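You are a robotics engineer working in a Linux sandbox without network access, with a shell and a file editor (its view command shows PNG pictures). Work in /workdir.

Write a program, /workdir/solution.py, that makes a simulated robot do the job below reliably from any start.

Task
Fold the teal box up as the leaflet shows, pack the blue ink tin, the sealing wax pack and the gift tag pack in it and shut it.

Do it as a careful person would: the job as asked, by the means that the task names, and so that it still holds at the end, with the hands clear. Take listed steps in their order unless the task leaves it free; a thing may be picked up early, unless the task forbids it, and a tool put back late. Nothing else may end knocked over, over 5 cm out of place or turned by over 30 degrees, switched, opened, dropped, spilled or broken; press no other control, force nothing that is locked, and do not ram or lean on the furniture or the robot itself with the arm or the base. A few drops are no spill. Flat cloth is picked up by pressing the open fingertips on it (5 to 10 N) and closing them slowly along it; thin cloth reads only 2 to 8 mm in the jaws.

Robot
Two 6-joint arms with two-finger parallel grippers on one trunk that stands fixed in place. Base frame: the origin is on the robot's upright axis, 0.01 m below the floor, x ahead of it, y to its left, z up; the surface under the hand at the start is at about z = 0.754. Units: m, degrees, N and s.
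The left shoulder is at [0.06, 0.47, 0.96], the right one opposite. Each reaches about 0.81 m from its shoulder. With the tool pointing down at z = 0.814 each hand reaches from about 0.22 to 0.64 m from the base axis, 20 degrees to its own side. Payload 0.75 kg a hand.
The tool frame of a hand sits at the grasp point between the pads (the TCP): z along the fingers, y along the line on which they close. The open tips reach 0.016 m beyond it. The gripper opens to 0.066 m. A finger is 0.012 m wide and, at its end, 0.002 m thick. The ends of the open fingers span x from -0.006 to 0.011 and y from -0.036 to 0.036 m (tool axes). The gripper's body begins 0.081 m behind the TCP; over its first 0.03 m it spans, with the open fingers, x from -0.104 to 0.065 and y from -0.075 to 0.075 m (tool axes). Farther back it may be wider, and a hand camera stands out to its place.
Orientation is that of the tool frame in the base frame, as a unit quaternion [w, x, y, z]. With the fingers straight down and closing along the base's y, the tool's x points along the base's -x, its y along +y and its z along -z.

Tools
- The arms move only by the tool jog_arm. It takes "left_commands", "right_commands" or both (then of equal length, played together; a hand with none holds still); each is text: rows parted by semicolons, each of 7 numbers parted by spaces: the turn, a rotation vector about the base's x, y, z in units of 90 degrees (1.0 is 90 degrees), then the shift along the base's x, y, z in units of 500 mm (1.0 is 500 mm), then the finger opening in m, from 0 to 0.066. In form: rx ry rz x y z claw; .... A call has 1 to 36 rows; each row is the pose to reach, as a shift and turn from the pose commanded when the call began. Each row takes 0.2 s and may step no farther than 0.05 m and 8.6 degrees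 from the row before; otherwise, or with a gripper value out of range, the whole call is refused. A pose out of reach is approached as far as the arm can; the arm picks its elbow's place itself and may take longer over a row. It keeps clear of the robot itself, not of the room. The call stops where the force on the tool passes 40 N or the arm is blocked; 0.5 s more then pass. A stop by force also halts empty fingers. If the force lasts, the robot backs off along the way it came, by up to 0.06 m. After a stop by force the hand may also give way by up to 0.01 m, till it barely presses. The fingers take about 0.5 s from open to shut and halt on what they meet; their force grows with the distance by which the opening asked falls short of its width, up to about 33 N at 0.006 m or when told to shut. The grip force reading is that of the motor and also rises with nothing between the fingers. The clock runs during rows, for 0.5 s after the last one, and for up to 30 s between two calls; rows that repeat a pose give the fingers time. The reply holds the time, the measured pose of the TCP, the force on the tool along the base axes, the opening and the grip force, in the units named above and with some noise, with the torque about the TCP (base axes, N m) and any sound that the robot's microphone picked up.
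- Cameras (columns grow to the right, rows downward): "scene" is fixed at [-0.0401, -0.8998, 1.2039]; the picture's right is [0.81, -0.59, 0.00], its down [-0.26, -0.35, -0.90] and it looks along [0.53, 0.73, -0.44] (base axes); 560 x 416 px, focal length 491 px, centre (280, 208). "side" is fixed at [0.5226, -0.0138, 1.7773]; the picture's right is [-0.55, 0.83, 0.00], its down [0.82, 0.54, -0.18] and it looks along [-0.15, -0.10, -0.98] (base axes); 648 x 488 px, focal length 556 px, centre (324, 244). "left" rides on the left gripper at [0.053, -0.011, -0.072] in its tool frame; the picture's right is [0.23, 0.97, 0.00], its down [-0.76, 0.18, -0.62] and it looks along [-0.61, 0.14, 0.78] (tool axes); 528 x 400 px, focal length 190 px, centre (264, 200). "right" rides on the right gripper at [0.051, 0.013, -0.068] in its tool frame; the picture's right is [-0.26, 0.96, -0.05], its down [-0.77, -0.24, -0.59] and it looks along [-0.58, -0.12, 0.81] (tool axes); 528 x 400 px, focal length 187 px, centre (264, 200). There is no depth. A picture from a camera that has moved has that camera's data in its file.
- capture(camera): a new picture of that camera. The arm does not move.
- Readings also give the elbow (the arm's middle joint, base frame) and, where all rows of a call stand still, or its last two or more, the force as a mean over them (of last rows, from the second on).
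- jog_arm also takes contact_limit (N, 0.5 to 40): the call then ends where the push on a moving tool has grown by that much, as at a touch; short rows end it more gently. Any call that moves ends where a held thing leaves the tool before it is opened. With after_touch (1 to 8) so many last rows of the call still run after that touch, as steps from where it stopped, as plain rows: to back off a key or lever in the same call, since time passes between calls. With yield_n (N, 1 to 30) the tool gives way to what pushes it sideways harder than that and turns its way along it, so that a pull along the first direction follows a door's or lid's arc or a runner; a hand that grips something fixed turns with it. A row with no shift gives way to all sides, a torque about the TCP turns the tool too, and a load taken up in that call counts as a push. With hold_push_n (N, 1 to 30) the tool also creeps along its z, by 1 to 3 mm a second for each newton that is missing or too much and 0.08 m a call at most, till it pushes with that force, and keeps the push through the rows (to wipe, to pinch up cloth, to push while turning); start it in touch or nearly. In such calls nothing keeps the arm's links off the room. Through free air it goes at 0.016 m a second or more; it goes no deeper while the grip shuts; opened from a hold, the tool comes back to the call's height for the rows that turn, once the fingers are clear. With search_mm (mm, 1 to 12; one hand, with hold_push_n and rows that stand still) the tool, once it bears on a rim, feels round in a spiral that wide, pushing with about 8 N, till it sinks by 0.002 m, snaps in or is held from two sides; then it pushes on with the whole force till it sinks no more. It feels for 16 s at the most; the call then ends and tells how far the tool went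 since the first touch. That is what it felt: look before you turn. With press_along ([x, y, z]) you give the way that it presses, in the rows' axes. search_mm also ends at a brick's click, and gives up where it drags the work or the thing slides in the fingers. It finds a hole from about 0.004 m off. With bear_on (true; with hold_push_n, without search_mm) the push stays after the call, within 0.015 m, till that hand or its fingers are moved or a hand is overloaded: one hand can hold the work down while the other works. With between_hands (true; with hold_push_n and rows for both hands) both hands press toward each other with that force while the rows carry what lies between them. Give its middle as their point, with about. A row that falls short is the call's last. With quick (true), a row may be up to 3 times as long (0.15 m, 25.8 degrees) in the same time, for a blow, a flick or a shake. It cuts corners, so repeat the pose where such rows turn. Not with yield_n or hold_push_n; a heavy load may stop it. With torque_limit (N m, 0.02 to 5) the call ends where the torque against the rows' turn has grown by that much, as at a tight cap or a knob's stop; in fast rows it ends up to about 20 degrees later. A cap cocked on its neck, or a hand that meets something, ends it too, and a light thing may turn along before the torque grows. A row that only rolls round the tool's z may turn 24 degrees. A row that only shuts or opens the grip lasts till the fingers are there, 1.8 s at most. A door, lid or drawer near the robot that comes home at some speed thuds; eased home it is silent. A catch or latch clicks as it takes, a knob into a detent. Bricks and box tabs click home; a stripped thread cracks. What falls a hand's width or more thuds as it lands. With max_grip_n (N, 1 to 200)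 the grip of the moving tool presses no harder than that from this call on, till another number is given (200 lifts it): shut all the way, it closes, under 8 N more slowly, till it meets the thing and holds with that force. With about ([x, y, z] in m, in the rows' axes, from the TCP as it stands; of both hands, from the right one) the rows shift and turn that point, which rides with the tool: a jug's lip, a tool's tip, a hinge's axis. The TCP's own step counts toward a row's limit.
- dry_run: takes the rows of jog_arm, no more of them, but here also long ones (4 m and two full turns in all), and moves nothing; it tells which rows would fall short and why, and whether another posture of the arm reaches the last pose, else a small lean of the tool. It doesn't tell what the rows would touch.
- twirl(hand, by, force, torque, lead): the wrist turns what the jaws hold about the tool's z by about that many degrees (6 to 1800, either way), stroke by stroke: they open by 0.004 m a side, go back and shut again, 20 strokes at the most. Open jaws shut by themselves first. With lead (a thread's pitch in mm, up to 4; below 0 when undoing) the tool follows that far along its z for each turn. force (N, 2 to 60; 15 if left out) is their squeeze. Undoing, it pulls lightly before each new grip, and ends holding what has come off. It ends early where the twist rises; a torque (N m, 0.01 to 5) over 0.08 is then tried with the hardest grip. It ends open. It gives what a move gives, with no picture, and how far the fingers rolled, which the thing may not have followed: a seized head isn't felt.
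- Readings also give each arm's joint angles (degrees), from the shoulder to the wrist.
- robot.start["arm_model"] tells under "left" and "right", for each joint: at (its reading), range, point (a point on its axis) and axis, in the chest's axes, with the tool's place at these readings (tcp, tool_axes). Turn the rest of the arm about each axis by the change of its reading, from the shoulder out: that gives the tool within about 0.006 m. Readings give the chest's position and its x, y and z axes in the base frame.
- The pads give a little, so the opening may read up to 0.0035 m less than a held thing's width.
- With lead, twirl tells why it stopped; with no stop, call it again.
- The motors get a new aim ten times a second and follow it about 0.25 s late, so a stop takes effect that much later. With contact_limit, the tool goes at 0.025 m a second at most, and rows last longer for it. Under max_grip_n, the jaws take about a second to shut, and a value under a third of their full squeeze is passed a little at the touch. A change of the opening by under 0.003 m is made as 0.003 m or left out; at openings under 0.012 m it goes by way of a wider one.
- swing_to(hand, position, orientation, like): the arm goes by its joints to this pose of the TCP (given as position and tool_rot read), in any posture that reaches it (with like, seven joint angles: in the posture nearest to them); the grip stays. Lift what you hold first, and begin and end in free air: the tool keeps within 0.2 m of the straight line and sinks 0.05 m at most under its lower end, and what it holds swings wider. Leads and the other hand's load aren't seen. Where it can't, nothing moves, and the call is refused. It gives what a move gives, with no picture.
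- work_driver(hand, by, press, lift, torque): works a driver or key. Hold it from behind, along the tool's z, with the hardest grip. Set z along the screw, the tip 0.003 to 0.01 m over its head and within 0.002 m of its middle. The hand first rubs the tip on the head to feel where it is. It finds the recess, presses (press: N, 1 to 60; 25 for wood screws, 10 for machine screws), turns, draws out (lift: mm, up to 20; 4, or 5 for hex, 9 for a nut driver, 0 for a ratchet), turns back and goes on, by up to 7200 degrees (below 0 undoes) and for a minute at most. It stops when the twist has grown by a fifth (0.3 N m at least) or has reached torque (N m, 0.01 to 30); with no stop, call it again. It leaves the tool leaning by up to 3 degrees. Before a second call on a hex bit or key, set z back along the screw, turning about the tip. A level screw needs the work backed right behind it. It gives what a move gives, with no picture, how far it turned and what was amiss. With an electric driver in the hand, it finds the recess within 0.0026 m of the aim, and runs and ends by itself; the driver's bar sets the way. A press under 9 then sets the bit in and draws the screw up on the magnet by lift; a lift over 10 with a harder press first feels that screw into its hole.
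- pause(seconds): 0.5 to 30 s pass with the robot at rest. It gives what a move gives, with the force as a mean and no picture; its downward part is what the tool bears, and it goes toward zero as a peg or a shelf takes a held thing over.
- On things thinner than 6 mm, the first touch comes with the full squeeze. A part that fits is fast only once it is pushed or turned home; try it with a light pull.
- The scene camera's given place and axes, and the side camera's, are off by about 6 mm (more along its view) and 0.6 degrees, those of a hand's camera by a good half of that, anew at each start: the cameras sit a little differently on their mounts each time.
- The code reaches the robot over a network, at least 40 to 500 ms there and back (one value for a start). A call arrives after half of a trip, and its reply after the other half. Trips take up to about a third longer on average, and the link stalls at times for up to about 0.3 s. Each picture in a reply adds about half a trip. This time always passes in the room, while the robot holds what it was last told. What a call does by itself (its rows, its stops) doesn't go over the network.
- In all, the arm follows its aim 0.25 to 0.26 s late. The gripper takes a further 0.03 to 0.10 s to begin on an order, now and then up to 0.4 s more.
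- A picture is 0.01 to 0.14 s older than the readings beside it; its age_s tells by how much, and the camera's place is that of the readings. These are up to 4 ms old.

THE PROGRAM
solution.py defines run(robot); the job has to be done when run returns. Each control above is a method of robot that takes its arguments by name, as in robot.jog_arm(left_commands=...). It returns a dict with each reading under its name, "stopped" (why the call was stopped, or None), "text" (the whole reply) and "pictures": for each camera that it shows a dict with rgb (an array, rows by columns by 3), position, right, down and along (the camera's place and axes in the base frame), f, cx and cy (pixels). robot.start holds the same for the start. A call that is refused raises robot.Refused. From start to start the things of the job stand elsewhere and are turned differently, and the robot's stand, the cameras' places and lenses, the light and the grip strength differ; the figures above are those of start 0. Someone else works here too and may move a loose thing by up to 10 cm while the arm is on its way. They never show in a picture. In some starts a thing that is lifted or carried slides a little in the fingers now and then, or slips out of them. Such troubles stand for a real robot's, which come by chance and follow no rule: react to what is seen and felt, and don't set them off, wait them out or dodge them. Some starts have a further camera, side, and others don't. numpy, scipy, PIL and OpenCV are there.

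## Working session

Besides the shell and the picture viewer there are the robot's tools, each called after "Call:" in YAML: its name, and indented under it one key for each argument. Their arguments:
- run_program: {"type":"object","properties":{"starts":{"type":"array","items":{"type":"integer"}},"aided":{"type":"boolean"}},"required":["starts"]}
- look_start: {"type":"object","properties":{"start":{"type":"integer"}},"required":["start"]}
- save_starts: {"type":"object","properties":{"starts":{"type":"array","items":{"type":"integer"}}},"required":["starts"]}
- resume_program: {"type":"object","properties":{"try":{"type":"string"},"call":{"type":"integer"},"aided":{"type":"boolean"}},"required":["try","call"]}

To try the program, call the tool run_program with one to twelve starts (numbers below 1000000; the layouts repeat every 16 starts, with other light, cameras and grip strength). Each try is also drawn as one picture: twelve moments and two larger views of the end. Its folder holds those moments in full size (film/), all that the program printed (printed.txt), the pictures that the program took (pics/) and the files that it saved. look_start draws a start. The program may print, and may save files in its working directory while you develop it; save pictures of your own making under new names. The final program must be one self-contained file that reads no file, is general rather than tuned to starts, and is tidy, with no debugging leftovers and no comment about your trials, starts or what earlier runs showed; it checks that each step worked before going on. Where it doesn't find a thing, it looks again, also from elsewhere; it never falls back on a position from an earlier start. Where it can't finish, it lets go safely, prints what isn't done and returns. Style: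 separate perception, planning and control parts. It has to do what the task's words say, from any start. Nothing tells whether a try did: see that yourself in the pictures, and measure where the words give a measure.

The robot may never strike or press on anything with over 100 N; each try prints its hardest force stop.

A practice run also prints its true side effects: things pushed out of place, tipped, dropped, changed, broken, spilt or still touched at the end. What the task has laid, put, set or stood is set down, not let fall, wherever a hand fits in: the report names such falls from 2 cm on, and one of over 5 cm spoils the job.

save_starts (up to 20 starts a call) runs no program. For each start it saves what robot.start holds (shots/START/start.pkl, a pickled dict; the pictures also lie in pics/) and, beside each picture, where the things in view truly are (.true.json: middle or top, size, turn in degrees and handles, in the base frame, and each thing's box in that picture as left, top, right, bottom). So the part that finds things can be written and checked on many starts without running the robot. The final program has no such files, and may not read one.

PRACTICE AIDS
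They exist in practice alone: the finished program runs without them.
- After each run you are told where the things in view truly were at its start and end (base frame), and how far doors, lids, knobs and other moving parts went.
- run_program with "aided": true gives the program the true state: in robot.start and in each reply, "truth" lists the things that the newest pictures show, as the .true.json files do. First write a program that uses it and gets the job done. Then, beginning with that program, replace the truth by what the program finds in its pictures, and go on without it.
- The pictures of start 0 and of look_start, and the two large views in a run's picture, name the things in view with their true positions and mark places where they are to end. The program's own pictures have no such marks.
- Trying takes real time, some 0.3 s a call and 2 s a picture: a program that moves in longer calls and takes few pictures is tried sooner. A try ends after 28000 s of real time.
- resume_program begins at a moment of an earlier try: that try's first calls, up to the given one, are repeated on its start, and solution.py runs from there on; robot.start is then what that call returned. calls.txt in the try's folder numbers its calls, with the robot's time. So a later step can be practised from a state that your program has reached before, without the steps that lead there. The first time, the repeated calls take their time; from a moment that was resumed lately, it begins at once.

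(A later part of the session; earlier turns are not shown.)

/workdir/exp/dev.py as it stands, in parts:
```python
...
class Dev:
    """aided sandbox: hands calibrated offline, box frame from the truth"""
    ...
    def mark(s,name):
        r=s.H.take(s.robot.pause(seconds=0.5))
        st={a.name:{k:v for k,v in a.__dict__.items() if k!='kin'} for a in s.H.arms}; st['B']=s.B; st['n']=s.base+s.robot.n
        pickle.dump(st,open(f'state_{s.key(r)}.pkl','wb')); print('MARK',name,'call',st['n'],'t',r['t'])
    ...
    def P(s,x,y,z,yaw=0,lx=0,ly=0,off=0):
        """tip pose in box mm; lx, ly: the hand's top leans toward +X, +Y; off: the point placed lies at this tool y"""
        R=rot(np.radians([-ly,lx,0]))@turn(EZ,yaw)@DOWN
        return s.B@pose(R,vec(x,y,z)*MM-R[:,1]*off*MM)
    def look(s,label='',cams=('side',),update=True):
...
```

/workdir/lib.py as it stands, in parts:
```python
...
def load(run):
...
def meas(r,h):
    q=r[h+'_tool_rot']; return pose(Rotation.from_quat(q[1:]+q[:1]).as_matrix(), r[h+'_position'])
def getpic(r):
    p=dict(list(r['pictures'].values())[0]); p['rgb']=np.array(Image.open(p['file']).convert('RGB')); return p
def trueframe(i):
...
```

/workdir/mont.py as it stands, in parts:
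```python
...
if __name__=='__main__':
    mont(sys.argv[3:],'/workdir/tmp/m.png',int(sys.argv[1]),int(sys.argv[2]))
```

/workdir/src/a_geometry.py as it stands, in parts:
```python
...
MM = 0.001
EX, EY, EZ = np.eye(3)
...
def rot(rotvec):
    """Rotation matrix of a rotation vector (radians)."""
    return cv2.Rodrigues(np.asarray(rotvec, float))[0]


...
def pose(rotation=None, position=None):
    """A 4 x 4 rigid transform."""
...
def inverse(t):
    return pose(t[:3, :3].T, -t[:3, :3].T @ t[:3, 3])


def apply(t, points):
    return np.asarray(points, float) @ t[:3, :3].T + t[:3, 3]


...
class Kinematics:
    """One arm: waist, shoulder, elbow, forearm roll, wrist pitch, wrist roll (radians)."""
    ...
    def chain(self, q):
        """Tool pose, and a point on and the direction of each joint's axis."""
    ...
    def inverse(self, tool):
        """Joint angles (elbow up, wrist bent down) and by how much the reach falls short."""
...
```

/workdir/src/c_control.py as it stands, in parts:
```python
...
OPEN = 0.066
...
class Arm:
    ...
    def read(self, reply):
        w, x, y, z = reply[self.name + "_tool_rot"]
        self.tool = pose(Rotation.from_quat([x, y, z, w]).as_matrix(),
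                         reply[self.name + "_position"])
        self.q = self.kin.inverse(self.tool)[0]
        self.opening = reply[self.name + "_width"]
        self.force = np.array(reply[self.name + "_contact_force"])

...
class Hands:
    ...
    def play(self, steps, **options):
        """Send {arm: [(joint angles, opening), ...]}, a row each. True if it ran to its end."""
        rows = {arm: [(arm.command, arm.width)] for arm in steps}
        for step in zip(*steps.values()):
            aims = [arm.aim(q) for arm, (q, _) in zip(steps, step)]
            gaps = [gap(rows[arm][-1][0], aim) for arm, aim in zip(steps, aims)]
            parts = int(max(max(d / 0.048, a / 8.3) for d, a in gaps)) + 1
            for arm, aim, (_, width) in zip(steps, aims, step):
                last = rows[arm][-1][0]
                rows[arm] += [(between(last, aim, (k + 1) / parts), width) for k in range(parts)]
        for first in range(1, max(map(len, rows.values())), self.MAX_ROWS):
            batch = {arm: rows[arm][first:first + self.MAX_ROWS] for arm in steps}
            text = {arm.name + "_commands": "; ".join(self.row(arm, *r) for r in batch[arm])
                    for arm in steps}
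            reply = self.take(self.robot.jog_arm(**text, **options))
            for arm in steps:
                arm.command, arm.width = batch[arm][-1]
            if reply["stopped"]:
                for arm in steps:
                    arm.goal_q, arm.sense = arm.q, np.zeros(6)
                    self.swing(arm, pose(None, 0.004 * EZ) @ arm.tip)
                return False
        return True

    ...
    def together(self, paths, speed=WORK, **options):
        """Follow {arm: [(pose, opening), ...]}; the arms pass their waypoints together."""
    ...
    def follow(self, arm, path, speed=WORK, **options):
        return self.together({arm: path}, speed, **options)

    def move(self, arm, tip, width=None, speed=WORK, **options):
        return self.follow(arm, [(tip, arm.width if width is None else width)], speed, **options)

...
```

Call:
run_program:
  starts: [1]
  aided: true

```text
start 1: the program ran to its end; ended at 27 s after 39 calls; force stops 0; side effects: order box is still touched; picture: runs/007_start1/film.png
truly, at the start (base frame, m): teal box middle [0.333, -0.059, 0.753], turned -173.0 degrees; blue ink tin middle [0.344, 0.212, 0.765], turned 32.0 degrees; teal box inside top [0.333, -0.061, 0.755], turned -173.0 degrees; sealing wax pack middle [0.328, 0.29, 0.766], turned -6.0 degrees; gift tag pack middle [0.337, 0.364, 0.764], turned 171.0 degrees; teal box front wall middle [0.32, 0.048, 0.753], turned to -0.0 degrees (shut 90.0, open 0.0); teal box wall top middle [0.317, 0.078, 0.753], turned to -0.0 degrees (shut 90.0, open 0.0); teal box left front ear middle [0.44, 0.062, 0.753], turned to -0.0 degrees (shut 90.0, open 0.0); teal box inner wall middle [0.313, 0.107, 0.753], turned to -0.0 degrees (shut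 90.0, open 0.0); teal box left side middle [0.453, -0.045, 0.753], turned to 0.0 degrees (shut 90.0, open 0.0); teal box right front ear middle [0.201, 0.033, 0.753], turned to -0.0 degrees (shut 90.0, open 0.0); teal box right side middle [0.213, -0.073, 0.753], turned to 0.0 degrees (shut 90.0, open 0.0); teal box back wall middle [0.346, -0.167, 0.753], turned to -0.0 degrees (shut 90.0, open 0.0); teal box left back ear middle [0.465, -0.152, 0.753], turned to 0.0 degrees (shut 90.0, open 0.0); teal box right back ear middle [0.226, -0.18, 0.753], turned to 0.0 degrees (shut 90.0, open 0.0); picking tray middle [0.342, 0.292, 0.758], turned -7.0 degrees
truly, at the end (base frame, m): teal box middle [0.332, -0.059, 0.753], turned -173.0 degrees; blue ink tin middle [0.344, 0.212, 0.765], turned 32.0 degrees; teal box inside top [0.332, -0.06, 0.755], turned -173.0 degrees; sealing wax pack middle [0.328, 0.29, 0.766], turned -6.0 degrees; gift tag pack middle [0.337, 0.364, 0.764], turned 171.0 degrees; teal box left side middle [0.451, -0.044, 0.753], turned to 0.2 degrees (shut 90.0, open 0.0); teal box left front ear middle [0.438, 0.063, 0.753], turned to 0.0 degrees (shut 90.0, open 0.0); teal box left back ear middle [0.465, -0.15, 0.753], turned to 0.0 degrees (shut 90.0, open 0.0); teal box front wall middle [0.318, 0.049, 0.753], turned to 0.0 degrees (shut 90.0, open 0.0); teal box back wall middle [0.345, -0.166, 0.753], turned to 0.0 degrees (shut 90.0, open 0.0); teal box wall top middle [0.314, 0.078, 0.753], turned to 0.0 degrees (shut 90.0, open 0.0); teal box inner wall middle [0.311, 0.107, 0.753], turned to 0.0 degrees (shut 90.0, open 0.0); box leaflet middle [0.666, -0.045, 0.884], turned -73.0 degrees; teal box left lid wing middle [0.468,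 -0.258, 0.753], turned to 0.0 degrees (shut 90.0, open 0.0); teal box right side middle [0.212, -0.074, 0.753], turned to -0.0 degrees (shut 90.0, open 0.0); teal box lid middle [0.358, -0.268, 0.753], turned to -0.0 degrees (shut 90.0, open 0.0)
truly, parts that move: teal box front wall turns from 90 (shut) to 0 (open) degrees: -0 at the start, -0 to -0 on the way, 0 at the end; teal box wall top turns from 90 (shut) to 0 (open) degrees: -0 at the start, -0 to -0 on the way, 0 at the end; teal box left front ear turns from 90 (shut) to 0 (open) degrees: -0 at the start, -0 to -0 on the way, 0 at the end; teal box inner wall turns from 90 (shut) to 0 (open) degrees: -0 at the start, -0 to -0 on the way, 0 at the end; teal box left side turns from 90 (shut) to 0 (open) degrees: 0 at the start, 0 to 0.2 on the way, 0.2 at the end; teal box right front ear turns from 90 (shut) to 0 (open) degrees: -0 at the start, -0 to -0 on the way, -0 at the end; teal box right side turns from 90 (shut) to 0 (open) degrees: 0 at the start, 0 to 0 on the way, -0 at the end; teal box back wall turns from 90 (shut) to 0 (open) degrees: -0 at the start, -0 to -0 on the way, 0 at the end
4 above  | box 0 0 0.0 tilt 0 | r [118.6   1.8  18.2] e[ 0.6  1.8 -0.3] w66 F[-10.  -8.   2.]
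7 settled  | box 0 0 0.0 tilt 0 | r [118.6   0.1  18.7] e[0.6 0.1 0.2] w66 F[11.  9. -3.]
9 low  | box 0 0 0.0 tilt 0 | r [117.7  -1.2   6.2] e[-0.3 -1.2 -0.3] w66 F[-0. -1.  3.]
13 settled  | box 0 0 0.0 tilt 0 | r [120.5   1.6  11.7] e[2.6 1.6 5.2] w66 F[ 0.  1. -2.]
MARK over side call 14 t 13.1
17 down  | box 0 0 0.0 tilt 0 | r [119.8   1.3   0.8] e[1.9 1.3 2.3] w66 F[ 7.  5. 10.]
20 pinch  | box 0 -1 -0.2 tilt 0 | r [117.9  -0.7   1.3] e[ 2.  -0.7  2.7] w58 F[12. 10. -3.]
24 tilt  | box -1 -1 -0.0 tilt 0 | r [117.5  -0.7   4.7] e[ 0.  -0.7  2.8] w55 F[11.  9. -3.]
28 tilt  | box -1 -1 -0.0 tilt 0 | r [117.3  -0.9   7.9] e[ 0.2 -0.9  3.1] w55 F[ 8.  7. -3.]
32 tilt  | box -1 -1 -0.0 tilt 0 | r [115.4   0.6  10.9] e[0.6 0.6 3.3] w52 F[ 7.  7. -2.]
36 tilt  | box -1 -1 -0.1 tilt 0 | r [113.8   0.   14. ] e[1.6 0.  3.6] w49 F[ 7.  7. -3.]
39 open  | box -1 0 0.4 tilt 0 | r [119.2   3.3  17.2] e[-0.7  3.4  3.3] w66 F[-8. -6.  5.]
```

```bash
cd /workdir; cat > show.py <<'E'
"""show.py RUN|last cols cams [first last]: pictures of a run, fixed cameras cropped round the box"""
from lib import *
import os
run=sys.argv[1]
if run=='last': run=max(glob.glob('/workdir/runs/*/log.pkl'),key=os.path.getmtime).split('/')[-2]
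cols=int(sys.argv[2]); cams=sys.argv[3].split(','); 
L=load(run); c=trueframe(int(run.split('start')[1].split('_')[0])%16)[0][:3,3]+[0,float(os.environ.get('DY',0)),0.04]; ims=[]
W=int(os.environ.get('W',400)); Hh=int(W*.76); span=float(os.environ.get('SPAN',0.19))
for n,name,kw,r,note in L:
    for t in r.get('truth') or []:
        if t['name']=='teal box': c=np.array(t['centre'])+[0,float(os.environ.get('DY',0)),0.04]
    if name=='capture' and kw['camera'] in cams:
        p=getpic(r); im=p['rgb']
        if kw['camera'] in ('scene','side'):
            d=c-p['position']; z=d@p['along']; u=p['cx']+p['f']*(d@p['right'])/z; v=p['cy']+p['f']*(d@p['down'])/z; s=W/(2*span*p['f']/z)
            a=0 if kw['camera']=='scene' else np.degrees(np.arctan2(p['right'][0],-p['right'][1]))
            M=cv2.getRotationMatrix2D((u,v),a,s); M[:,2]+=[W/2-u,Hh/2-v]
            im=cv2.warpAffine(im,M,(W,Hh),flags=cv2.INTER_CUBIC)
        else: im=cv2.resize(im,(W,Hh),interpolation=cv2.INTER_AREA)
        im=(255*(im/255.)**0.75).astype('u1'); cv2.putText(im,str(n),(3,14),0,0.5,(255,255,0),1); ims.append(im)
if len(sys.argv)>4: ims=eval('ims['+sys.argv[4]+']') if ':' in sys.argv[4] else [ims[int(i)] for i in sys.argv[4].split(',')]
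while len(ims)%cols: ims.append(ims[0]*0)
Image.fromarray(np.vstack([np.hstack(ims[i:i+cols]) for i in range(0,len(ims),cols)])).save('/workdir/tmp/m.png')
E
W=528 ./py show.py last 3 right,scene 0,1,2,4,8,9
```

```text
(no output)
```

View /workdir/tmp/m.png

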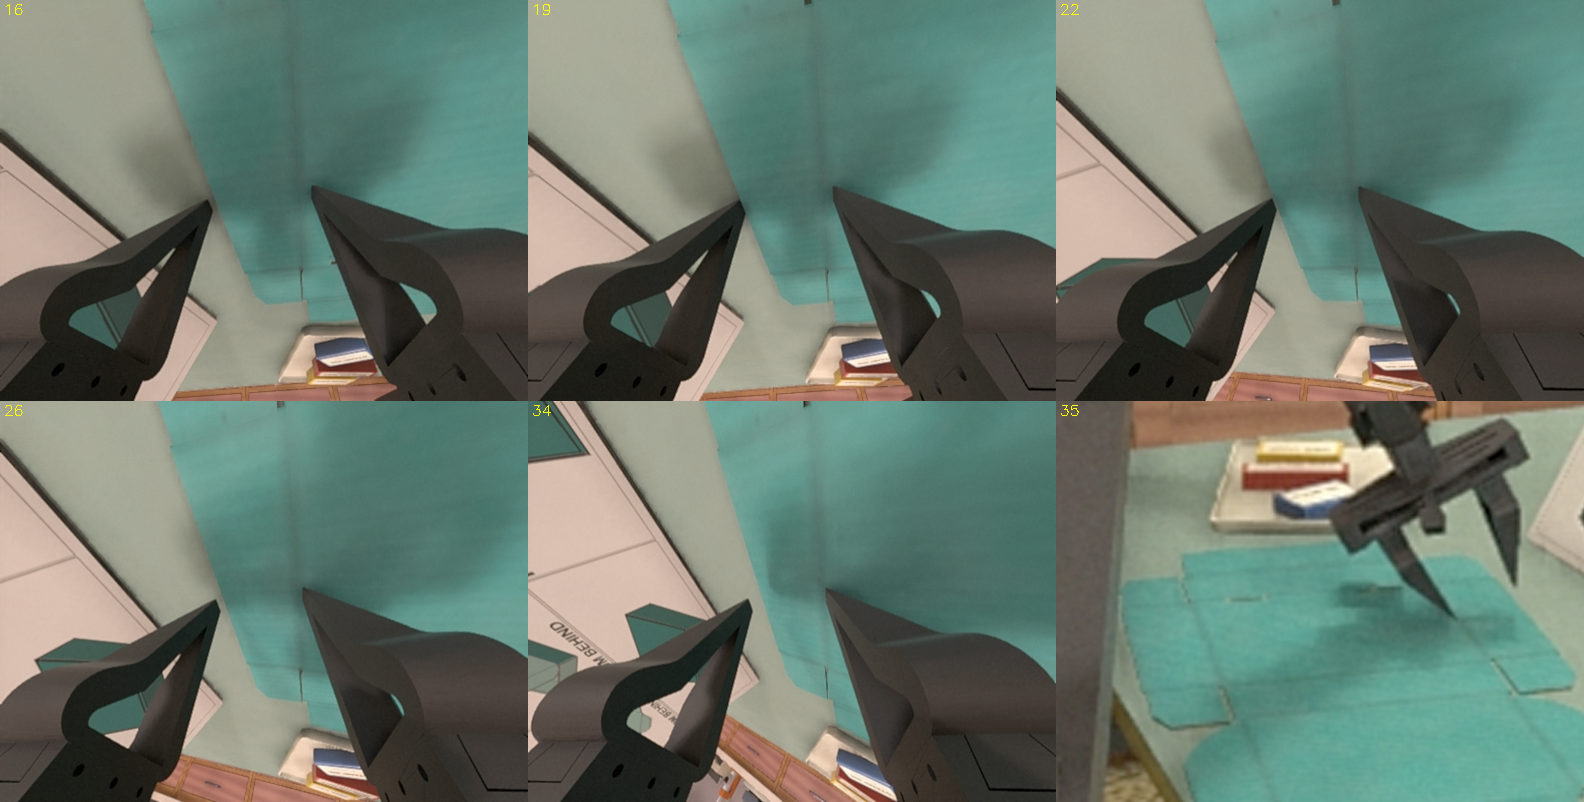

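```bash
cd /workdir; cat > exp/e4.py <<'E'
def run(robot):
    d=Dev(robot); H=d.H; R=d.R; P=d.P
    H.follow(R,[(P(84,0,25,90,2.6,0,33),OPEN)],H.FAST)
    H.move(R,P(84,0,8,90,2.6,0,33))
    d.mark('over side')
    H.move(R,P(84,0,-1,90,3.5,0,33),speed=H.SLOW); d.look('down',('right','side'),False)
    H.move(R,P(87,0,-1,90,2.6,0,27),0.054,speed=H.SLOW); d.look('pinch',('right','side'),False)
    for k,(lean,w) in enumerate(((0,54),(-4,54),(-10,51),(-17,48),(-25,45))):
        H.move(R,P(87+k*.7,0,-1,90,lean,0,w/2),w*MM,speed=H.SLOW); d.look('tilt',('right','scene','side'),False)
    H.move(R,P(90,0,0,90,lean,0,33),OPEN); d.look('open',('right','side'),False)
E
./mk e4
```

```text
(no output)
```

Call:
run_program:
  starts: [1]
  aided: true

```text
start 1: the program ran to its end; ended at 25 s after 34 calls; force stops 0; side effects: order box is still touched; picture: runs/008_start1/film.png
truly, at the start (base frame, m): teal box middle [0.333, -0.059, 0.753], turned -173.0 degrees; blue ink tin middle [0.344, 0.212, 0.765], turned 32.0 degrees; teal box inside top [0.333, -0.061, 0.755], turned -173.0 degrees; sealing wax pack middle [0.328, 0.29, 0.766], turned -6.0 degrees; gift tag pack middle [0.337, 0.364, 0.764], turned 171.0 degrees; teal box front wall middle [0.32, 0.048, 0.753], turned to -0.0 degrees (shut 90.0, open 0.0); teal box wall top middle [0.317, 0.078, 0.753], turned to -0.0 degrees (shut 90.0, open 0.0); teal box left front ear middle [0.44, 0.062, 0.753], turned to -0.0 degrees (shut 90.0, open 0.0); teal box inner wall middle [0.313, 0.107, 0.753], turned to -0.0 degrees (shut 90.0, open 0.0); teal box left side middle [0.453, -0.045, 0.753], turned to 0.0 degrees (shut 90.0, open 0.0); teal box right front ear middle [0.201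, 0.033, 0.753], turned to -0.0 degrees (shut 90.0, open 0.0); teal box right side middle [0.213, -0.073, 0.753], turned to 0.0 degrees (shut 90.0, open 0.0); teal box back wall middle [0.346, -0.167, 0.753], turned to -0.0 degrees (shut 90.0, open 0.0); teal box left back ear middle [0.465, -0.152, 0.753], turned to 0.0 degrees (shut 90.0, open 0.0); teal box right back ear middle [0.226, -0.18, 0.753], turned to 0.0 degrees (shut 90.0, open 0.0); picking tray middle [0.342, 0.292, 0.758], turned -7.0 degrees
truly, at the end (base frame, m): teal box middle [0.33, -0.059, 0.753], turned -173.0 degrees; blue ink tin middle [0.344, 0.212, 0.765], turned 32.0 degrees; teal box inside top [0.33, -0.06, 0.755], turned -173.0 degrees; sealing wax pack middle [0.328, 0.29, 0.766], turned -6.0 degrees; gift tag pack middle [0.337, 0.364, 0.764], turned 171.0 degrees; teal box left side middle [0.449, -0.043, 0.753], turned to 0.2 degrees (shut 90.0, open 0.0); teal box left front ear middle [0.436, 0.064, 0.753], turned to -0.0 degrees (shut 90.0, open 0.0); teal box left back ear middle [0.463, -0.15, 0.753], turned to 0.0 degrees (shut 90.0, open 0.0); teal box front wall middle [0.316, 0.049, 0.753], turned to 0.0 degrees (shut 90.0, open 0.0); teal box back wall middle [0.344, -0.166, 0.753], turned to 0.0 degrees (shut 90.0, open 0.0); teal box wall top middle [0.312, 0.078, 0.753], turned to -0.0 degrees (shut 90.0, open 0.0); teal box inner wall middle [0.308, 0.108, 0.753], turned to -0.0 degrees (shut 90.0, open 0.0); box leaflet middle [0.666, -0.045, 0.884], turned -73.0 degrees; teal box left lid wing middle [0.466, -0.257, 0.753], turned to 0.0 degrees (shut 90.0, open 0.0); teal box right side middle [0.21, -0.074, 0.753], turned to -0.0 degrees (shut 90.0, open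 0.0); teal box lid middle [0.357, -0.268, 0.753], turned to -0.0 degrees (shut 90.0, open 0.0)
truly, parts that move: teal box front wall turns from 90 (shut) to 0 (open) degrees: -0 at the start, -0 to -0 on the way, 0 at the end; teal box wall top turns from 90 (shut) to 0 (open) degrees: -0 at the start, -0 to -0 on the way, -0 at the end; teal box left front ear turns from 90 (shut) to 0 (open) degrees: -0 at the start, -0 to -0 on the way, -0 at the end; teal box inner wall turns from 90 (shut) to 0 (open) degrees: -0 at the start, -0 to -0 on the way, -0 at the end; teal box left side turns from 90 (shut) to 0 (open) degrees: 0 at the start, 0 to 0.2 on the way, 0.2 at the end; teal box right front ear turns from 90 (shut) to 0 (open) degrees: -0 at the start, -0 to -0 on the way, -0 at the end; teal box right side turns from 90 (shut) to 0 (open) degrees: 0 at the start, 0 to 0 on the way, -0 at the end; teal box back wall turns from 90 (shut) to 0 (open) degrees: -0 at the start, -0 to -0 on the way, 0 at the end
MARK over side call 5 t 7.7
8 down  | box 0 0 0.0 tilt 0 | r [117.6   0.4   1.6] e[0.7 0.4 4.7] w66 F[-11.  -9.   6.]
11 pinch  | box -3 -1 0.0 tilt 0 | r [116.9  -0.7   1.6] e[ 3.  -0.7  3.9] w54 F[12.  9. -2.]
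15 tilt  | box -3 -1 0.0 tilt 0 | r [116.8  -1.1   2.7] e[ 2.8 -1.   3.8] w54 F[11.  9. -1.]
19 tilt  | box -3 -1 0.0 tilt 0 | r [116.8  -1.    4.6] e[ 2.2 -1.   3.7] w54 F[ 9.  7. -0.]
23 tilt  | box -3 -2 -0.1 tilt 0 | r [115.9  -0.8   7.3] e[ 2.4 -0.8  3.9] w51 F[ 8.  8. -1.]
27 tilt  | box -3 -1 -0.2 tilt 0 | r [114.4  -0.6  10.4] e[ 2.3 -0.6  4.3] w48 F[ 8.  7. -2.]
31 tilt  | box -2 -1 -0.1 tilt 0 | r [112.8  -0.3  13.1] e[ 2.6 -0.3  4.6] w44 F[7. 5. 1.]
34 open  | box -3 1 0.4 tilt 0 | r [119.7   3.9  17.5] e[-0.2  3.9  3.6] w66 F[-7. -6.  3.]
```

```bash
cd /workdir; ./py - <<'E'
from lib import *
L=load('008_start1'); ims=[]
for n,name,kw,r,note in L:
    if 'right_width' in r: print(n,r['right_width'],r['right_grasp_force'],r['right_ft_torque'])
    if name=='capture' and kw['camera']=='right':
        im=getpic(r)['rgb'][150:250,190:340]; im=cv2.resize((255*(im/255.)**.6).astype('u1'),None,fx=4,fy=4,interpolation=cv2.INTER_CUBIC); cv2.putText(im,str(n),(3,14),0,0.5,(255,255,0),1); ims.append(im)
Image.fromarray(np.vstack([np.hstack(ims[:3]),np.hstack(ims[3:6])])).save('tmp/m.png')
E
```

```text
0 0.0661 0.0 [0.0, 0.02, -0.02]
1 0.0661 0.0 [-0.06, 0.0, 0.01]
2 0.0661 0.0 [0.09, -0.02, 0.0]
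3 0.0661 0.1 [-0.06, 0.05, -0.12]
4 0.0661 0.1 [-0.03, 0.03, -0.03]
5 0.0661 0.1 [-0.04, 0.03, -0.07]
6 0.0655 0.0 [-0.05, -0.14, -0.15]
9 0.0538 0.3 [-0.03, 0.11, 0.1]
12 0.0536 0.0 [0.01, 0.1, 0.04]
16 0.0538 0.0 [-0.03, 0.13, 0.03]
20 0.0506 0.1 [-0.05, 0.08, 0.05]
24 0.0475 0.1 [-0.04, 0.11, 0.05]
28 0.0445 0.0 [-0.13, 0.1, 0.0]
32 0.0661 0.1 [0.01, 0.07, 0.02]
```

View /workdir/tmp/m.png

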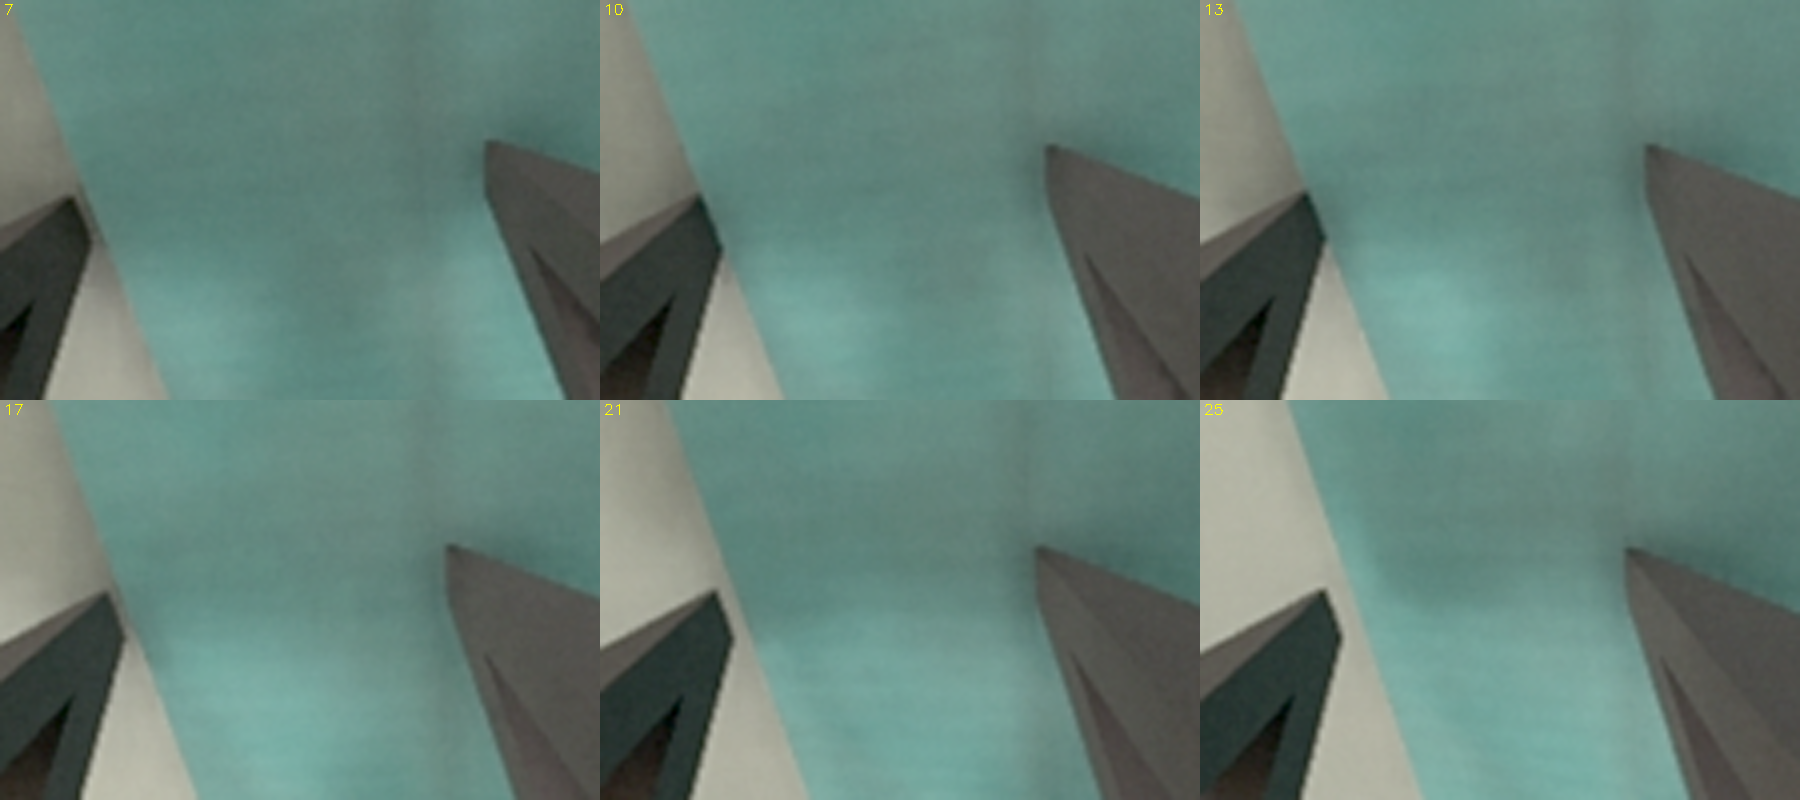

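```bash
cd /workdir; cat > exp/e5.py <<'E'
def run(robot):
    d=Dev(robot); H=d.H; R=d.R; L=d.L; P=d.P
    H.follow(R,[(P(153,0,25,90,10,0,-33),OPEN)],H.FAST)
    H.follow(L,[(P(-10,55,25,-90,-10,25),0)],H.FAST)
    H.together({R:[(P(153,0,-2,90,10,0,-33),OPEN)],L:[(P(-10,55,-6,-90,-10,25),0)]})
    d.mark('down')
    H.move(R,P(141,0,-1,90,10,0,-33),speed=H.SLOW); d.look('edge',('right','side'),False)
    def arc(a,r): return P(94+r*np.cos(np.radians(a)),0,r*np.sin(np.radians(a)),90,10,0,-33)
    for a in (8,20,35):
        H.move(R,arc(a,46),speed=H.SLOW); d.look('arc',('right','scene','side'),False)
    H.follow(R,[(P(153,0,5,90,10,0,-33),OPEN)]); d.look('release',('right','side'),False)
    d.mark('lifted')
E
./mk e5
```

```text
(no output)
```

Call:
run_program:
  starts: [1]
  aided: true

```text
start 1: the program ran to its end; ended at 23 s after 25 calls; force stops 0; side effects: none; picture: runs/009_start1/film.png
truly, at the start (base frame, m): teal box middle [0.333, -0.059, 0.753], turned -173.0 degrees; blue ink tin middle [0.344, 0.212, 0.765], turned 32.0 degrees; teal box inside top [0.333, -0.061, 0.755], turned -173.0 degrees; sealing wax pack middle [0.328, 0.29, 0.766], turned -6.0 degrees; gift tag pack middle [0.337, 0.364, 0.764], turned 171.0 degrees; teal box front wall middle [0.32, 0.048, 0.753], turned to -0.0 degrees (shut 90.0, open 0.0); teal box wall top middle [0.317, 0.078, 0.753], turned to -0.0 degrees (shut 90.0, open 0.0); teal box left front ear middle [0.44, 0.062, 0.753], turned to -0.0 degrees (shut 90.0, open 0.0); teal box inner wall middle [0.313, 0.107, 0.753], turned to -0.0 degrees (shut 90.0, open 0.0); teal box left side middle [0.453, -0.045, 0.753], turned to 0.0 degrees (shut 90.0, open 0.0); teal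 box right front ear middle [0.201, 0.033, 0.753], turned to -0.0 degrees (shut 90.0, open 0.0); teal box right side middle [0.213, -0.073, 0.753], turned to 0.0 degrees (shut 90.0, open 0.0); teal box back wall middle [0.346, -0.167, 0.753], turned to -0.0 degrees (shut 90.0, open 0.0); teal box left back ear middle [0.465, -0.152, 0.753], turned to 0.0 degrees (shut 90.0, open 0.0); teal box right back ear middle [0.226, -0.18, 0.753], turned to 0.0 degrees (shut 90.0, open 0.0); picking tray middle [0.342, 0.292, 0.758], turned -7.0 degrees
truly, at the end (base frame, m): teal box middle [0.333, -0.059, 0.753], turned -173.0 degrees; blue ink tin middle [0.344, 0.212, 0.765], turned 32.0 degrees; teal box inside top [0.333, -0.061, 0.755], turned -173.0 degrees; sealing wax pack middle [0.328, 0.29, 0.766], turned -6.0 degrees; gift tag pack middle [0.337, 0.364, 0.764], turned 171.0 degrees; teal box left side middle [0.453, -0.045, 0.753], turned to 0.0 degrees (shut 90.0, open 0.0); teal box front wall middle [0.32, 0.048, 0.753], turned to -0.0 degrees (shut 90.0, open 0.0); teal box wall top middle [0.317, 0.078, 0.753], turned to -0.0 degrees (shut 90.0, open 0.0); teal box inner wall middle [0.313, 0.107, 0.753], turned to -0.0 degrees (shut 90.0, open 0.0); teal box left front ear middle [0.44, 0.062, 0.753], turned to -0.0 degrees (shut 90.0, open 0.0); teal box left back ear middle [0.465, -0.152, 0.753], turned to 0.0 degrees (shut 90.0, open 0.0); teal box right front ear middle [0.201, 0.033, 0.753], turned to -0.0 degrees (shut 90.0, open 0.0); teal box right side middle [0.213, -0.073, 0.753], turned to 0.0 degrees (shut 90.0, open 0.0); teal box back wall middle [0.346, -0.167, 0.753], turned to -0.0 degrees (shut 90.0, open 0.0); teal box right back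 ear middle [0.226, -0.18, 0.753], turned to 0.0 degrees (shut 90.0, open 0.0); box leaflet middle [0.666, -0.045, 0.884], turned -73.0 degrees
truly, parts that move: teal box front wall turns from 90 (shut) to 0 (open) degrees: -0 at the start, -0 to -0 on the way, -0 at the end; teal box wall top turns from 90 (shut) to 0 (open) degrees: -0 at the start, -0 to -0 on the way, -0 at the end; teal box left front ear turns from 90 (shut) to 0 (open) degrees: -0 at the start, -0 to -0 on the way, -0 at the end; teal box inner wall turns from 90 (shut) to 0 (open) degrees: -0 at the start, -0 to -0 on the way, -0 at the end; teal box left side turns from 90 (shut) to 0 (open) degrees: 0 at the start, 0 to 0 on the way, 0 at the end; teal box right front ear turns from 90 (shut) to 0 (open) degrees: -0 at the start, -0 to -0 on the way, -0 at the end; teal box right side turns from 90 (shut) to 0 (open) degrees: 0 at the start, 0 to 0 on the way, 0 at the end; teal box back wall turns from 90 (shut) to 0 (open) degrees: -0 at the start, -0 to -0 on the way, -0 at the end
MARK down call 6 t 11.4
9 edge  | box 0 0 0.0 tilt 0 | l [-10.6  51.6  11.5] e[-0.6 -3.4 17.5] w0 F[1. 1. 2.] | r [107.   -1.9  24.5] e[-1.5 -1.9 19.8] w66 F[12.  9. -3.] right hand out of reach, approached as far as the arm can: row 2 (row 2: joint 2 at its end (1 is at the shoulder); short by 0.007 m and 0.0 degrees)
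13 arc  | box 0 0 0.0 tilt 0 | l [-10.6  51.6  11.5] e[-0.6 -3.4 17.5] w0 F[0. 0. 3.] | r [106.5  -1.3  31.8] e[-0.5 -1.3 19.7] w66 F[11.  9. -3.]
17 arc  | box 0 0 0.0 tilt 0 | l [-10.6  51.6  11.5] e[-0.6 -3.4 17.5] w0 F[ 0. -1.  3.] | r [103.2  -1.9  40.6] e[-1.6 -1.9 19.2] w66 F[12. 10. -1.]
21 arc  | box 0 0 0.0 tilt 0 | l [-10.7  51.6  11.5] e[-0.7 -3.4 17.5] w0 F[ 0. -0.  2.] | r [96.6 -1.3 51.7] e[-2.6 -1.3 19.6] w66 F[12. 10. -2.]
24 release  | box 0 0 0.0 tilt 0 | l [-10.7  51.6  11.5] e[-0.7 -3.4 17.5] w0 F[-1.  0.  2.] | r [113.5  -2.9  31.9] e[-2.2  0.9 21.3] w66 F[-7. -4.  3.]
MARK lifted call 25 t 22.8
```

```bash
cd /workdir; ./py - <<'E'
from lib import *
L=load('009_start1')
for n,name,kw,r,note in L[3:8]:
    print(n,name,{k:v.count(';')+1 for k,v in kw.items() if 'comm' in k},r['stopped'],r['t'],r['left_position'],r['left_joint angles'],r['right_position'],r['right_joint angles'],r['text'].split('chest axes')[1].split('\n')[1:])
E
```

```text
3 jog_arm {'right_commands': 14} None 5.2 [0.3621, 0.3244, 1.063] [25.6, -3.8, 0.0, 93.9, 0.2, 91.1, 25.4] [0.448, -0.0439, 0.7975] [45.6, 70.7, 0.0, 21.0, 6.0, 96.1, -50.8] []
4 jog_arm {'left_commands': 15} None 9.1 [0.3073, -0.0082, 0.7935] [63.1, 35.4, 0.0, 96.0, -3.0, 21.5, -21.9] [0.448, -0.0447, 0.7952] [45.6, 70.6, 0.0, 21.6, 6.0, 95.7, -51.0] []
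5 jog_arm {'right_commands': 4, 'left_commands': 4} None 10.2 [0.3082, -0.0102, 0.78] [63.1, 37.3, 0.0, 96.0, -3.5, 19.0, -21.8] [0.4492, -0.0434, 0.7939] [45.6, 70.6, 0.0, 21.7, 6.0, 95.0, -51.1] []
6 pause {} None 11.4 [0.3084, -0.0101, 0.7792] [63.1, 37.4, 0.0, 96.0, -3.5, 18.9, -21.8] [0.4492, -0.0434, 0.7938] [45.6, 70.6, 0.0, 21.7, 6.0, 95.0, -51.1] []
7 jog_arm {'right_commands': 3} None 12.7 [0.3084, -0.0101, 0.7792] [63.1, 37.4, 0.0, 96.0, -3.5, 18.9, -21.8] [0.441, -0.0433, 0.7945] [46.2, 68.5, 0.0, 26.0, 6.0, 93.7, -50.7] []
```

```bash
cd /workdir
python3 - <<'E'
s=open('/workdir/src/c_control.py').read()
s=s.replace('''if reply["stopped"]:''','''if reply["stopped"] or "out of reach" in reply["text"]:''')
open('/workdir/src/c_control.py','w').write(s)
E
sed -i 's/90,10,0,-33/90,10,-25,-33/g' exp/e5.py; sed -i 's/R=rot(np.radians(\[-ly,lx,0\]))@turn(EZ,yaw)@DOWN/R=(turn(EY,lx)@turn(EX,-ly) if abs(np.sin(np.radians(yaw)))>.7 else turn(EX,-ly)@turn(EY,lx))@turn(EZ,yaw)@DOWN/' exp/dev.py; ./mk e5
```

```text
(no output)
```

Call:
run_program:
  starts: [1]
  aided: true

```text
start 1: the program ran to its end; ended at 23 s after 25 calls; force stops 0; side effects: order box is still touched; picture: runs/010_start1/film.png
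truly, at the start (base frame, m): teal box middle [0.333, -0.059, 0.753], turned -173.0 degrees; blue ink tin middle [0.344, 0.212, 0.765], turned 32.0 degrees; teal box inside top [0.333, -0.061, 0.755], turned -173.0 degrees; sealing wax pack middle [0.328, 0.29, 0.766], turned -6.0 degrees; gift tag pack middle [0.337, 0.364, 0.764], turned 171.0 degrees; teal box front wall middle [0.32, 0.048, 0.753], turned to -0.0 degrees (shut 90.0, open 0.0); teal box wall top middle [0.317, 0.078, 0.753], turned to -0.0 degrees (shut 90.0, open 0.0); teal box left front ear middle [0.44, 0.062, 0.753], turned to -0.0 degrees (shut 90.0, open 0.0); teal box inner wall middle [0.313, 0.107, 0.753], turned to -0.0 degrees (shut 90.0, open 0.0); teal box left side middle [0.453, -0.045, 0.753], turned to 0.0 degrees (shut 90.0, open 0.0); teal box right front ear middle [0.201, 0.033, 0.753], turned to -0.0 degrees (shut 90.0, open 0.0); teal box right side middle [0.213, -0.073, 0.753], turned to 0.0 degrees (shut 90.0, open 0.0); teal box back wall middle [0.346, -0.167, 0.753], turned to -0.0 degrees (shut 90.0, open 0.0); teal box left back ear middle [0.465, -0.152, 0.753], turned to 0.0 degrees (shut 90.0, open 0.0); teal box right back ear middle [0.226, -0.18, 0.753], turned to 0.0 degrees (shut 90.0, open 0.0); picking tray middle [0.342, 0.292, 0.758], turned -7.0 degrees
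truly, at the end (base frame, m): teal box middle [0.333, -0.067, 0.753], turned -175.0 degrees; blue ink tin middle [0.344, 0.212, 0.765], turned 32.0 degrees; teal box inside top [0.333, -0.068, 0.755], turned -175.0 degrees; sealing wax pack middle [0.328, 0.29, 0.766], turned -6.0 degrees; gift tag pack middle [0.337, 0.364, 0.764], turned 171.0 degrees; teal box left side middle [0.453, -0.056, 0.753], turned to 0.4 degrees (shut 90.0, open 0.0); teal box front wall middle [0.323, 0.041, 0.753], turned to 0.0 degrees (shut 90.0, open 0.0); teal box wall top middle [0.321, 0.071, 0.753], turned to -0.0 degrees (shut 90.0, open 0.0); teal box left front ear middle [0.444, 0.051, 0.753], turned to 0.0 degrees (shut 90.0, open 0.0); teal box inner wall middle [0.318, 0.1, 0.753], turned to -0.0 degrees (shut 90.0, open 0.0); teal box right front ear middle [0.203, 0.03, 0.753], turned to 0.0 degrees (shut 90.0, open 0.0); teal box left back ear middle [0.463, -0.163, 0.753], turned to 0.0 degrees (shut 90.0, open 0.0); teal box right side middle [0.213, -0.078, 0.753], turned to 0.0 degrees (shut 90.0, open 0.0); teal box back wall middle [0.343, -0.175, 0.753], turned to -0.0 degrees (shut 90.0, open 0.0); teal box right back ear middle [0.223, -0.185, 0.753], turned to 0.0 degrees (shut 90.0, open 0.0); box leaflet middle [0.666, -0.045, 0.884], turned -73.0 degrees
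truly, parts that move: teal box front wall turns from 90 (shut) to 0 (open) degrees: -0 at the start, -0 to -0 on the way, 0 at the end; teal box wall top turns from 90 (shut) to 0 (open) degrees: -0 at the start, -0 to -0 on the way, -0 at the end; teal box left front ear turns from 90 (shut) to 0 (open) degrees: -0 at the start, -0 to -0 on the way, 0 at the end; teal box inner wall turns from 90 (shut) to 0 (open) degrees: -0 at the start, -0 to -0 on the way, -0 at the end; teal box left side turns from 90 (shut) to 0 (open) degrees: 0 at the start, 0 to 4.6 on the way, 0.4 at the end; teal box right front ear turns from 90 (shut) to 0 (open) degrees: -0 at the start, -0 to -0 on the way, 0 at the end; teal box right side turns from 90 (shut) to 0 (open) degrees: 0 at the start, 0 to 0 on the way, 0 at the end; teal box back wall turns from 90 (shut) to 0 (open) degrees: -0 at the start, -0 to -0 on the way, -0 at the end
MARK down call 6 t 11.8
9 edge  | box 1 -6 -0.7 tilt 0 | l [-10.9  46.4   5.1] e[-0.9 -8.6 11.1] w0 F[-4.  6. 12.] | r [115.4  -3.1   7.6] e[ 6.9 -3.1  2.9] w66 F[13.  5. -4.]
13 arc LS=5 | box -0 -7 -1.3 tilt 0 | l [-11.3  45.9   5. ] e[-1.3 -9.1 11. ] w0 F[-4.  6. 11.] | r [114.5  -5.4  12. ] e[ 7.5 -5.4 -0.1] w66 F[13.  4. -6.]
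17 arc  | box -1 -7 -1.8 tilt 0 | l [-11.7  45.4   5. ] e[-1.7 -9.6 11. ] w0 F[-3.  5. 11.] | r [104.1  -0.7  20.4] e[-0.6 -0.7 -1. ] w66 F[ 8.  5. -4.]
21 arc  | box -1 -7 -1.8 tilt 0 | l [-11.7  45.4   5. ] e[-1.7 -9.6 11. ] w0 F[-2.  5. 11.] | r [98.8 -1.  31.9] e[-0.4 -1.  -0.2] w66 F[ 8.  4. -3.]
24 release  | box -1 -7 -1.8 tilt 0 | l [-11.7  45.4   5. ] e[-1.7 -9.6 11. ] w0 F[-3.  5. 10.] | r [119.3   2.2  11.1] e[-1.2  2.2  0.3] w66 F[-8. -5.  2.]
MARK lifted call 25 t 23.4
```

```bash
cd /workdir; cat > tmp/kp.py <<'E'
from lib import *
def cmds(run):
    L=load(run); cmd={}; K={h:Kinematics(pickle.load(open('shots/1/start.pkl','rb'))['arm_model'][h]) for h in ('left','right')}
    for n,name,kw,r,note in L:
        if name=='swing_to':
            q=kw['orientation']; cmd[kw['hand']]=pose(Rotation.from_quat(q[1:]+q[:1]).as_matrix(),kw['position'])
        if name=='jog_arm':
            if r['stopped'] or 'out of reach' in r['text']: cmd={}; continue
            for h in cmd:
                if h+'_commands' in kw:
                    v=np.array(kw[h+'_commands'].split(';')[-1].split(),float); cmd[h]=pose(rot(v[:3]*np.pi/2)@cmd[h][:3,:3],cmd[h][:3,3]+v[3:6]/2)
                T=meas(r,h); q=K[h].inverse(T)[0]; _,P,A=K[h].chain(q); c=apply(T,[0,0,-.1])
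                tau=(np.cross(T[:3,3]-P,r[h+'_contact_force'])+r[h+'_ft_torque']); 
                yield np.r_[(tau*A).sum(1),q-K[h].inverse(cmd[h])[0],(np.cross(c-P,-EZ)*A).sum(1)]
for runs in (['003_start1','006_start1','008_start1','010_start1'],['003_start6']):
    R=np.array([x for run in runs for x in cmds(run)])
    for j in range(6):
        A=np.c_[R[:,6+j],R[:,[13,14,15,16]],np.ones(len(R))]; x=np.linalg.lstsq(A,R[:,j],rcond=None)[0]
        A2=np.c_[R[:,j],R[:,[13,14,15,16]],np.ones(len(R))]; y=np.linalg.lstsq(A2,R[:,6+j],rcond=None)[0]
        print(j,x,'inv',(1/y[0]).round(),np.degrees(y[1:]),(A@x-R[:,j]).std().round(3),R[:,j].std().round(2))
E
./py tmp/kp.py
```

```text
0 [48.58  0.14  2.93  0.34  1.51 -0.93] inv 176.0 [-0.11 -2.63 -0.82 -1.85  0.83] 0.392 0.46
1 [ 73.56   0.25  30.62   4.42 -33.    -9.82] inv 212.0 [ 1.01 -8.12 -3.09  2.19  2.76] 1.305 1.74
2 [176.3    4.51   5.87   9.01  -4.76  -5.23] inv 279.0 [-0.55  0.86 -1.16 -0.44  0.51] 0.932 1.75
3 [ 3.84  0.07 -1.32  0.54 -0.02  0.34] inv 1287.0 [-0.08  1.68  7.41  0.22 -0.51] 0.184 0.19
4 [27.62  4.74 12.53  7.68 -7.18 -5.6 ] inv 1879.0 [ 0.19 -3.48  0.69  6.83  0.88] 1.18 1.31
5 [ 9.56 -0.04  0.33  0.04  0.29 -0.09] inv 19.0 [ 0.28 -3.55 -2.26 -0.9   0.95] 0.053 0.08
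0 [12.65 -0.08  6.21 -8.6   0.06 -1.78] inv 728.0 [-0.15  0.19 -1.97  0.1   0.03] 0.374 0.43
1 [ 8.95  1.4   2.43 -0.39  1.96 -1.12] inv 309.0 [  0.08 -11.38  -2.76  11.44   3.9 ] 0.387 0.45
2 [110.7    5.58  -0.27   5.47  -3.13  -3.34] inv 264.0 [-0.    6.42  0.26 -5.16 -1.16] 0.905 1.69
3 [ 8.54  0.07 -2.4   1.43  1.77  0.65] inv 536.0 [ 0.15  2.34  5.34 -5.58 -0.72] 0.204 0.21
4 [ -5.33   6.84  18.56   4.14 -18.75  -7.88] inv -9906.0 [-0.04 -2.17 -0.81  6.71  0.52] 0.814 1.17
5 [ 3.85  0.03  0.04 -0.17  0.19 -0.03] inv 46.0 [-0.14 -4.71 -0.91  8.26  1.3 ] 0.061 0.07
```

```bash
cd /workdir; cat > tmp/kp2.py <<'E'
exec(open('tmp/kp.py').read().split('for runs in')[0])
R=np.array(list(cmds('006_start1')))
for r in R[82:]: print(r[:6],np.degrees(r[6:12]))
print()
R=np.array(list(cmds('010_start1')))
for r in R[[0,2,4,6,3,5,7,9,11]]: print(r[:6],np.degrees(r[6:12]))
E
./py tmp/kp2.py
```

```text
[ 0.33 -0.76 -0.43  0.13  0.02  0.06] [ 0.21  0.49  0.14 -0.03  0.04  0.34]
[ 0.5  -0.86 -0.04  0.25  0.34  0.09] [ 0.25  0.54  0.18 -0.11  0.05  0.43]
[-0.13 -1.8  -0.08  0.01  0.65  0.03] [ 0.25  0.3   0.07 -0.11  0.39  0.43]
[-0.03 -4.81 -1.3   0.04  0.96  0.04] [ 0.23 -0.13  0.03 -0.03  0.77  0.36]
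[ 0.2  -5.93 -0.55  0.16  1.97  0.03] [ 0.24 -0.54 -0.05 -0.07  1.1   0.4 ]
[ 0.51 -8.72 -1.99  0.24  1.98 -0.02] [ 0.24 -1.06  0.05 -0.04  1.26  0.38]
[ 0.57 -9.25 -0.75  0.33  3.11  0.01] [ 0.33 -1.46 -0.1  -0.19  1.59  0.55]
[  0.64 -11.62  -1.6    0.28   3.37  -0.05] [ 0.27 -1.93 -0.09 -0.08  1.7   0.43]
[ -0.03 -13.1   -2.18   0.08   3.49  -0.04] [ 0.27 -2.34 -0.19 -0.08  1.8   0.44]

[-0.25  0.04  0.42 -0.1   0.18 -0.04] [-0.05  0.72  0.54 -0.06  0.12 -0.05]
[ 0.26 -0.1   1.74 -0.06  1.   -0.08] [-0.02  0.33  0.9   0.63  0.7  -1.05]
[-0.44 -4.69  0.03 -0.08  0.68 -0.04] [-0.03 -0.41  0.38 -0.03  0.29 -0.33]
[-0.69 -4.9  -0.7  -0.11  0.32 -0.03] [-0.08 -0.37  0.33 -0.32  0.17  0.04]
[ 1.36  0.31  2.21 -0.01  1.93  0.05] [ 0.31  0.54  0.92 -0.3  -0.08  0.08]
[ 0.01 -2.17  0.2   0.09  1.2   0.14] [ 0.13  0.35  0.19 -0.42  0.81  0.43]
[-2.68 -0.49 -3.19 -0.2  -2.74 -0.03] [-0.83  2.12 -0.26 -0.54 -0.2   0.26]
[-3.01  0.65 -2.61 -0.47 -2.87 -0.07] [-1.06  2.33 -0.09 -0.25 -0.63 -0.57]
[-0.84  0.77 -1.66  0.06 -1.85 -0.03] [-0.29  2.2   0.37 -0.06 -0.31 -0.29]
```

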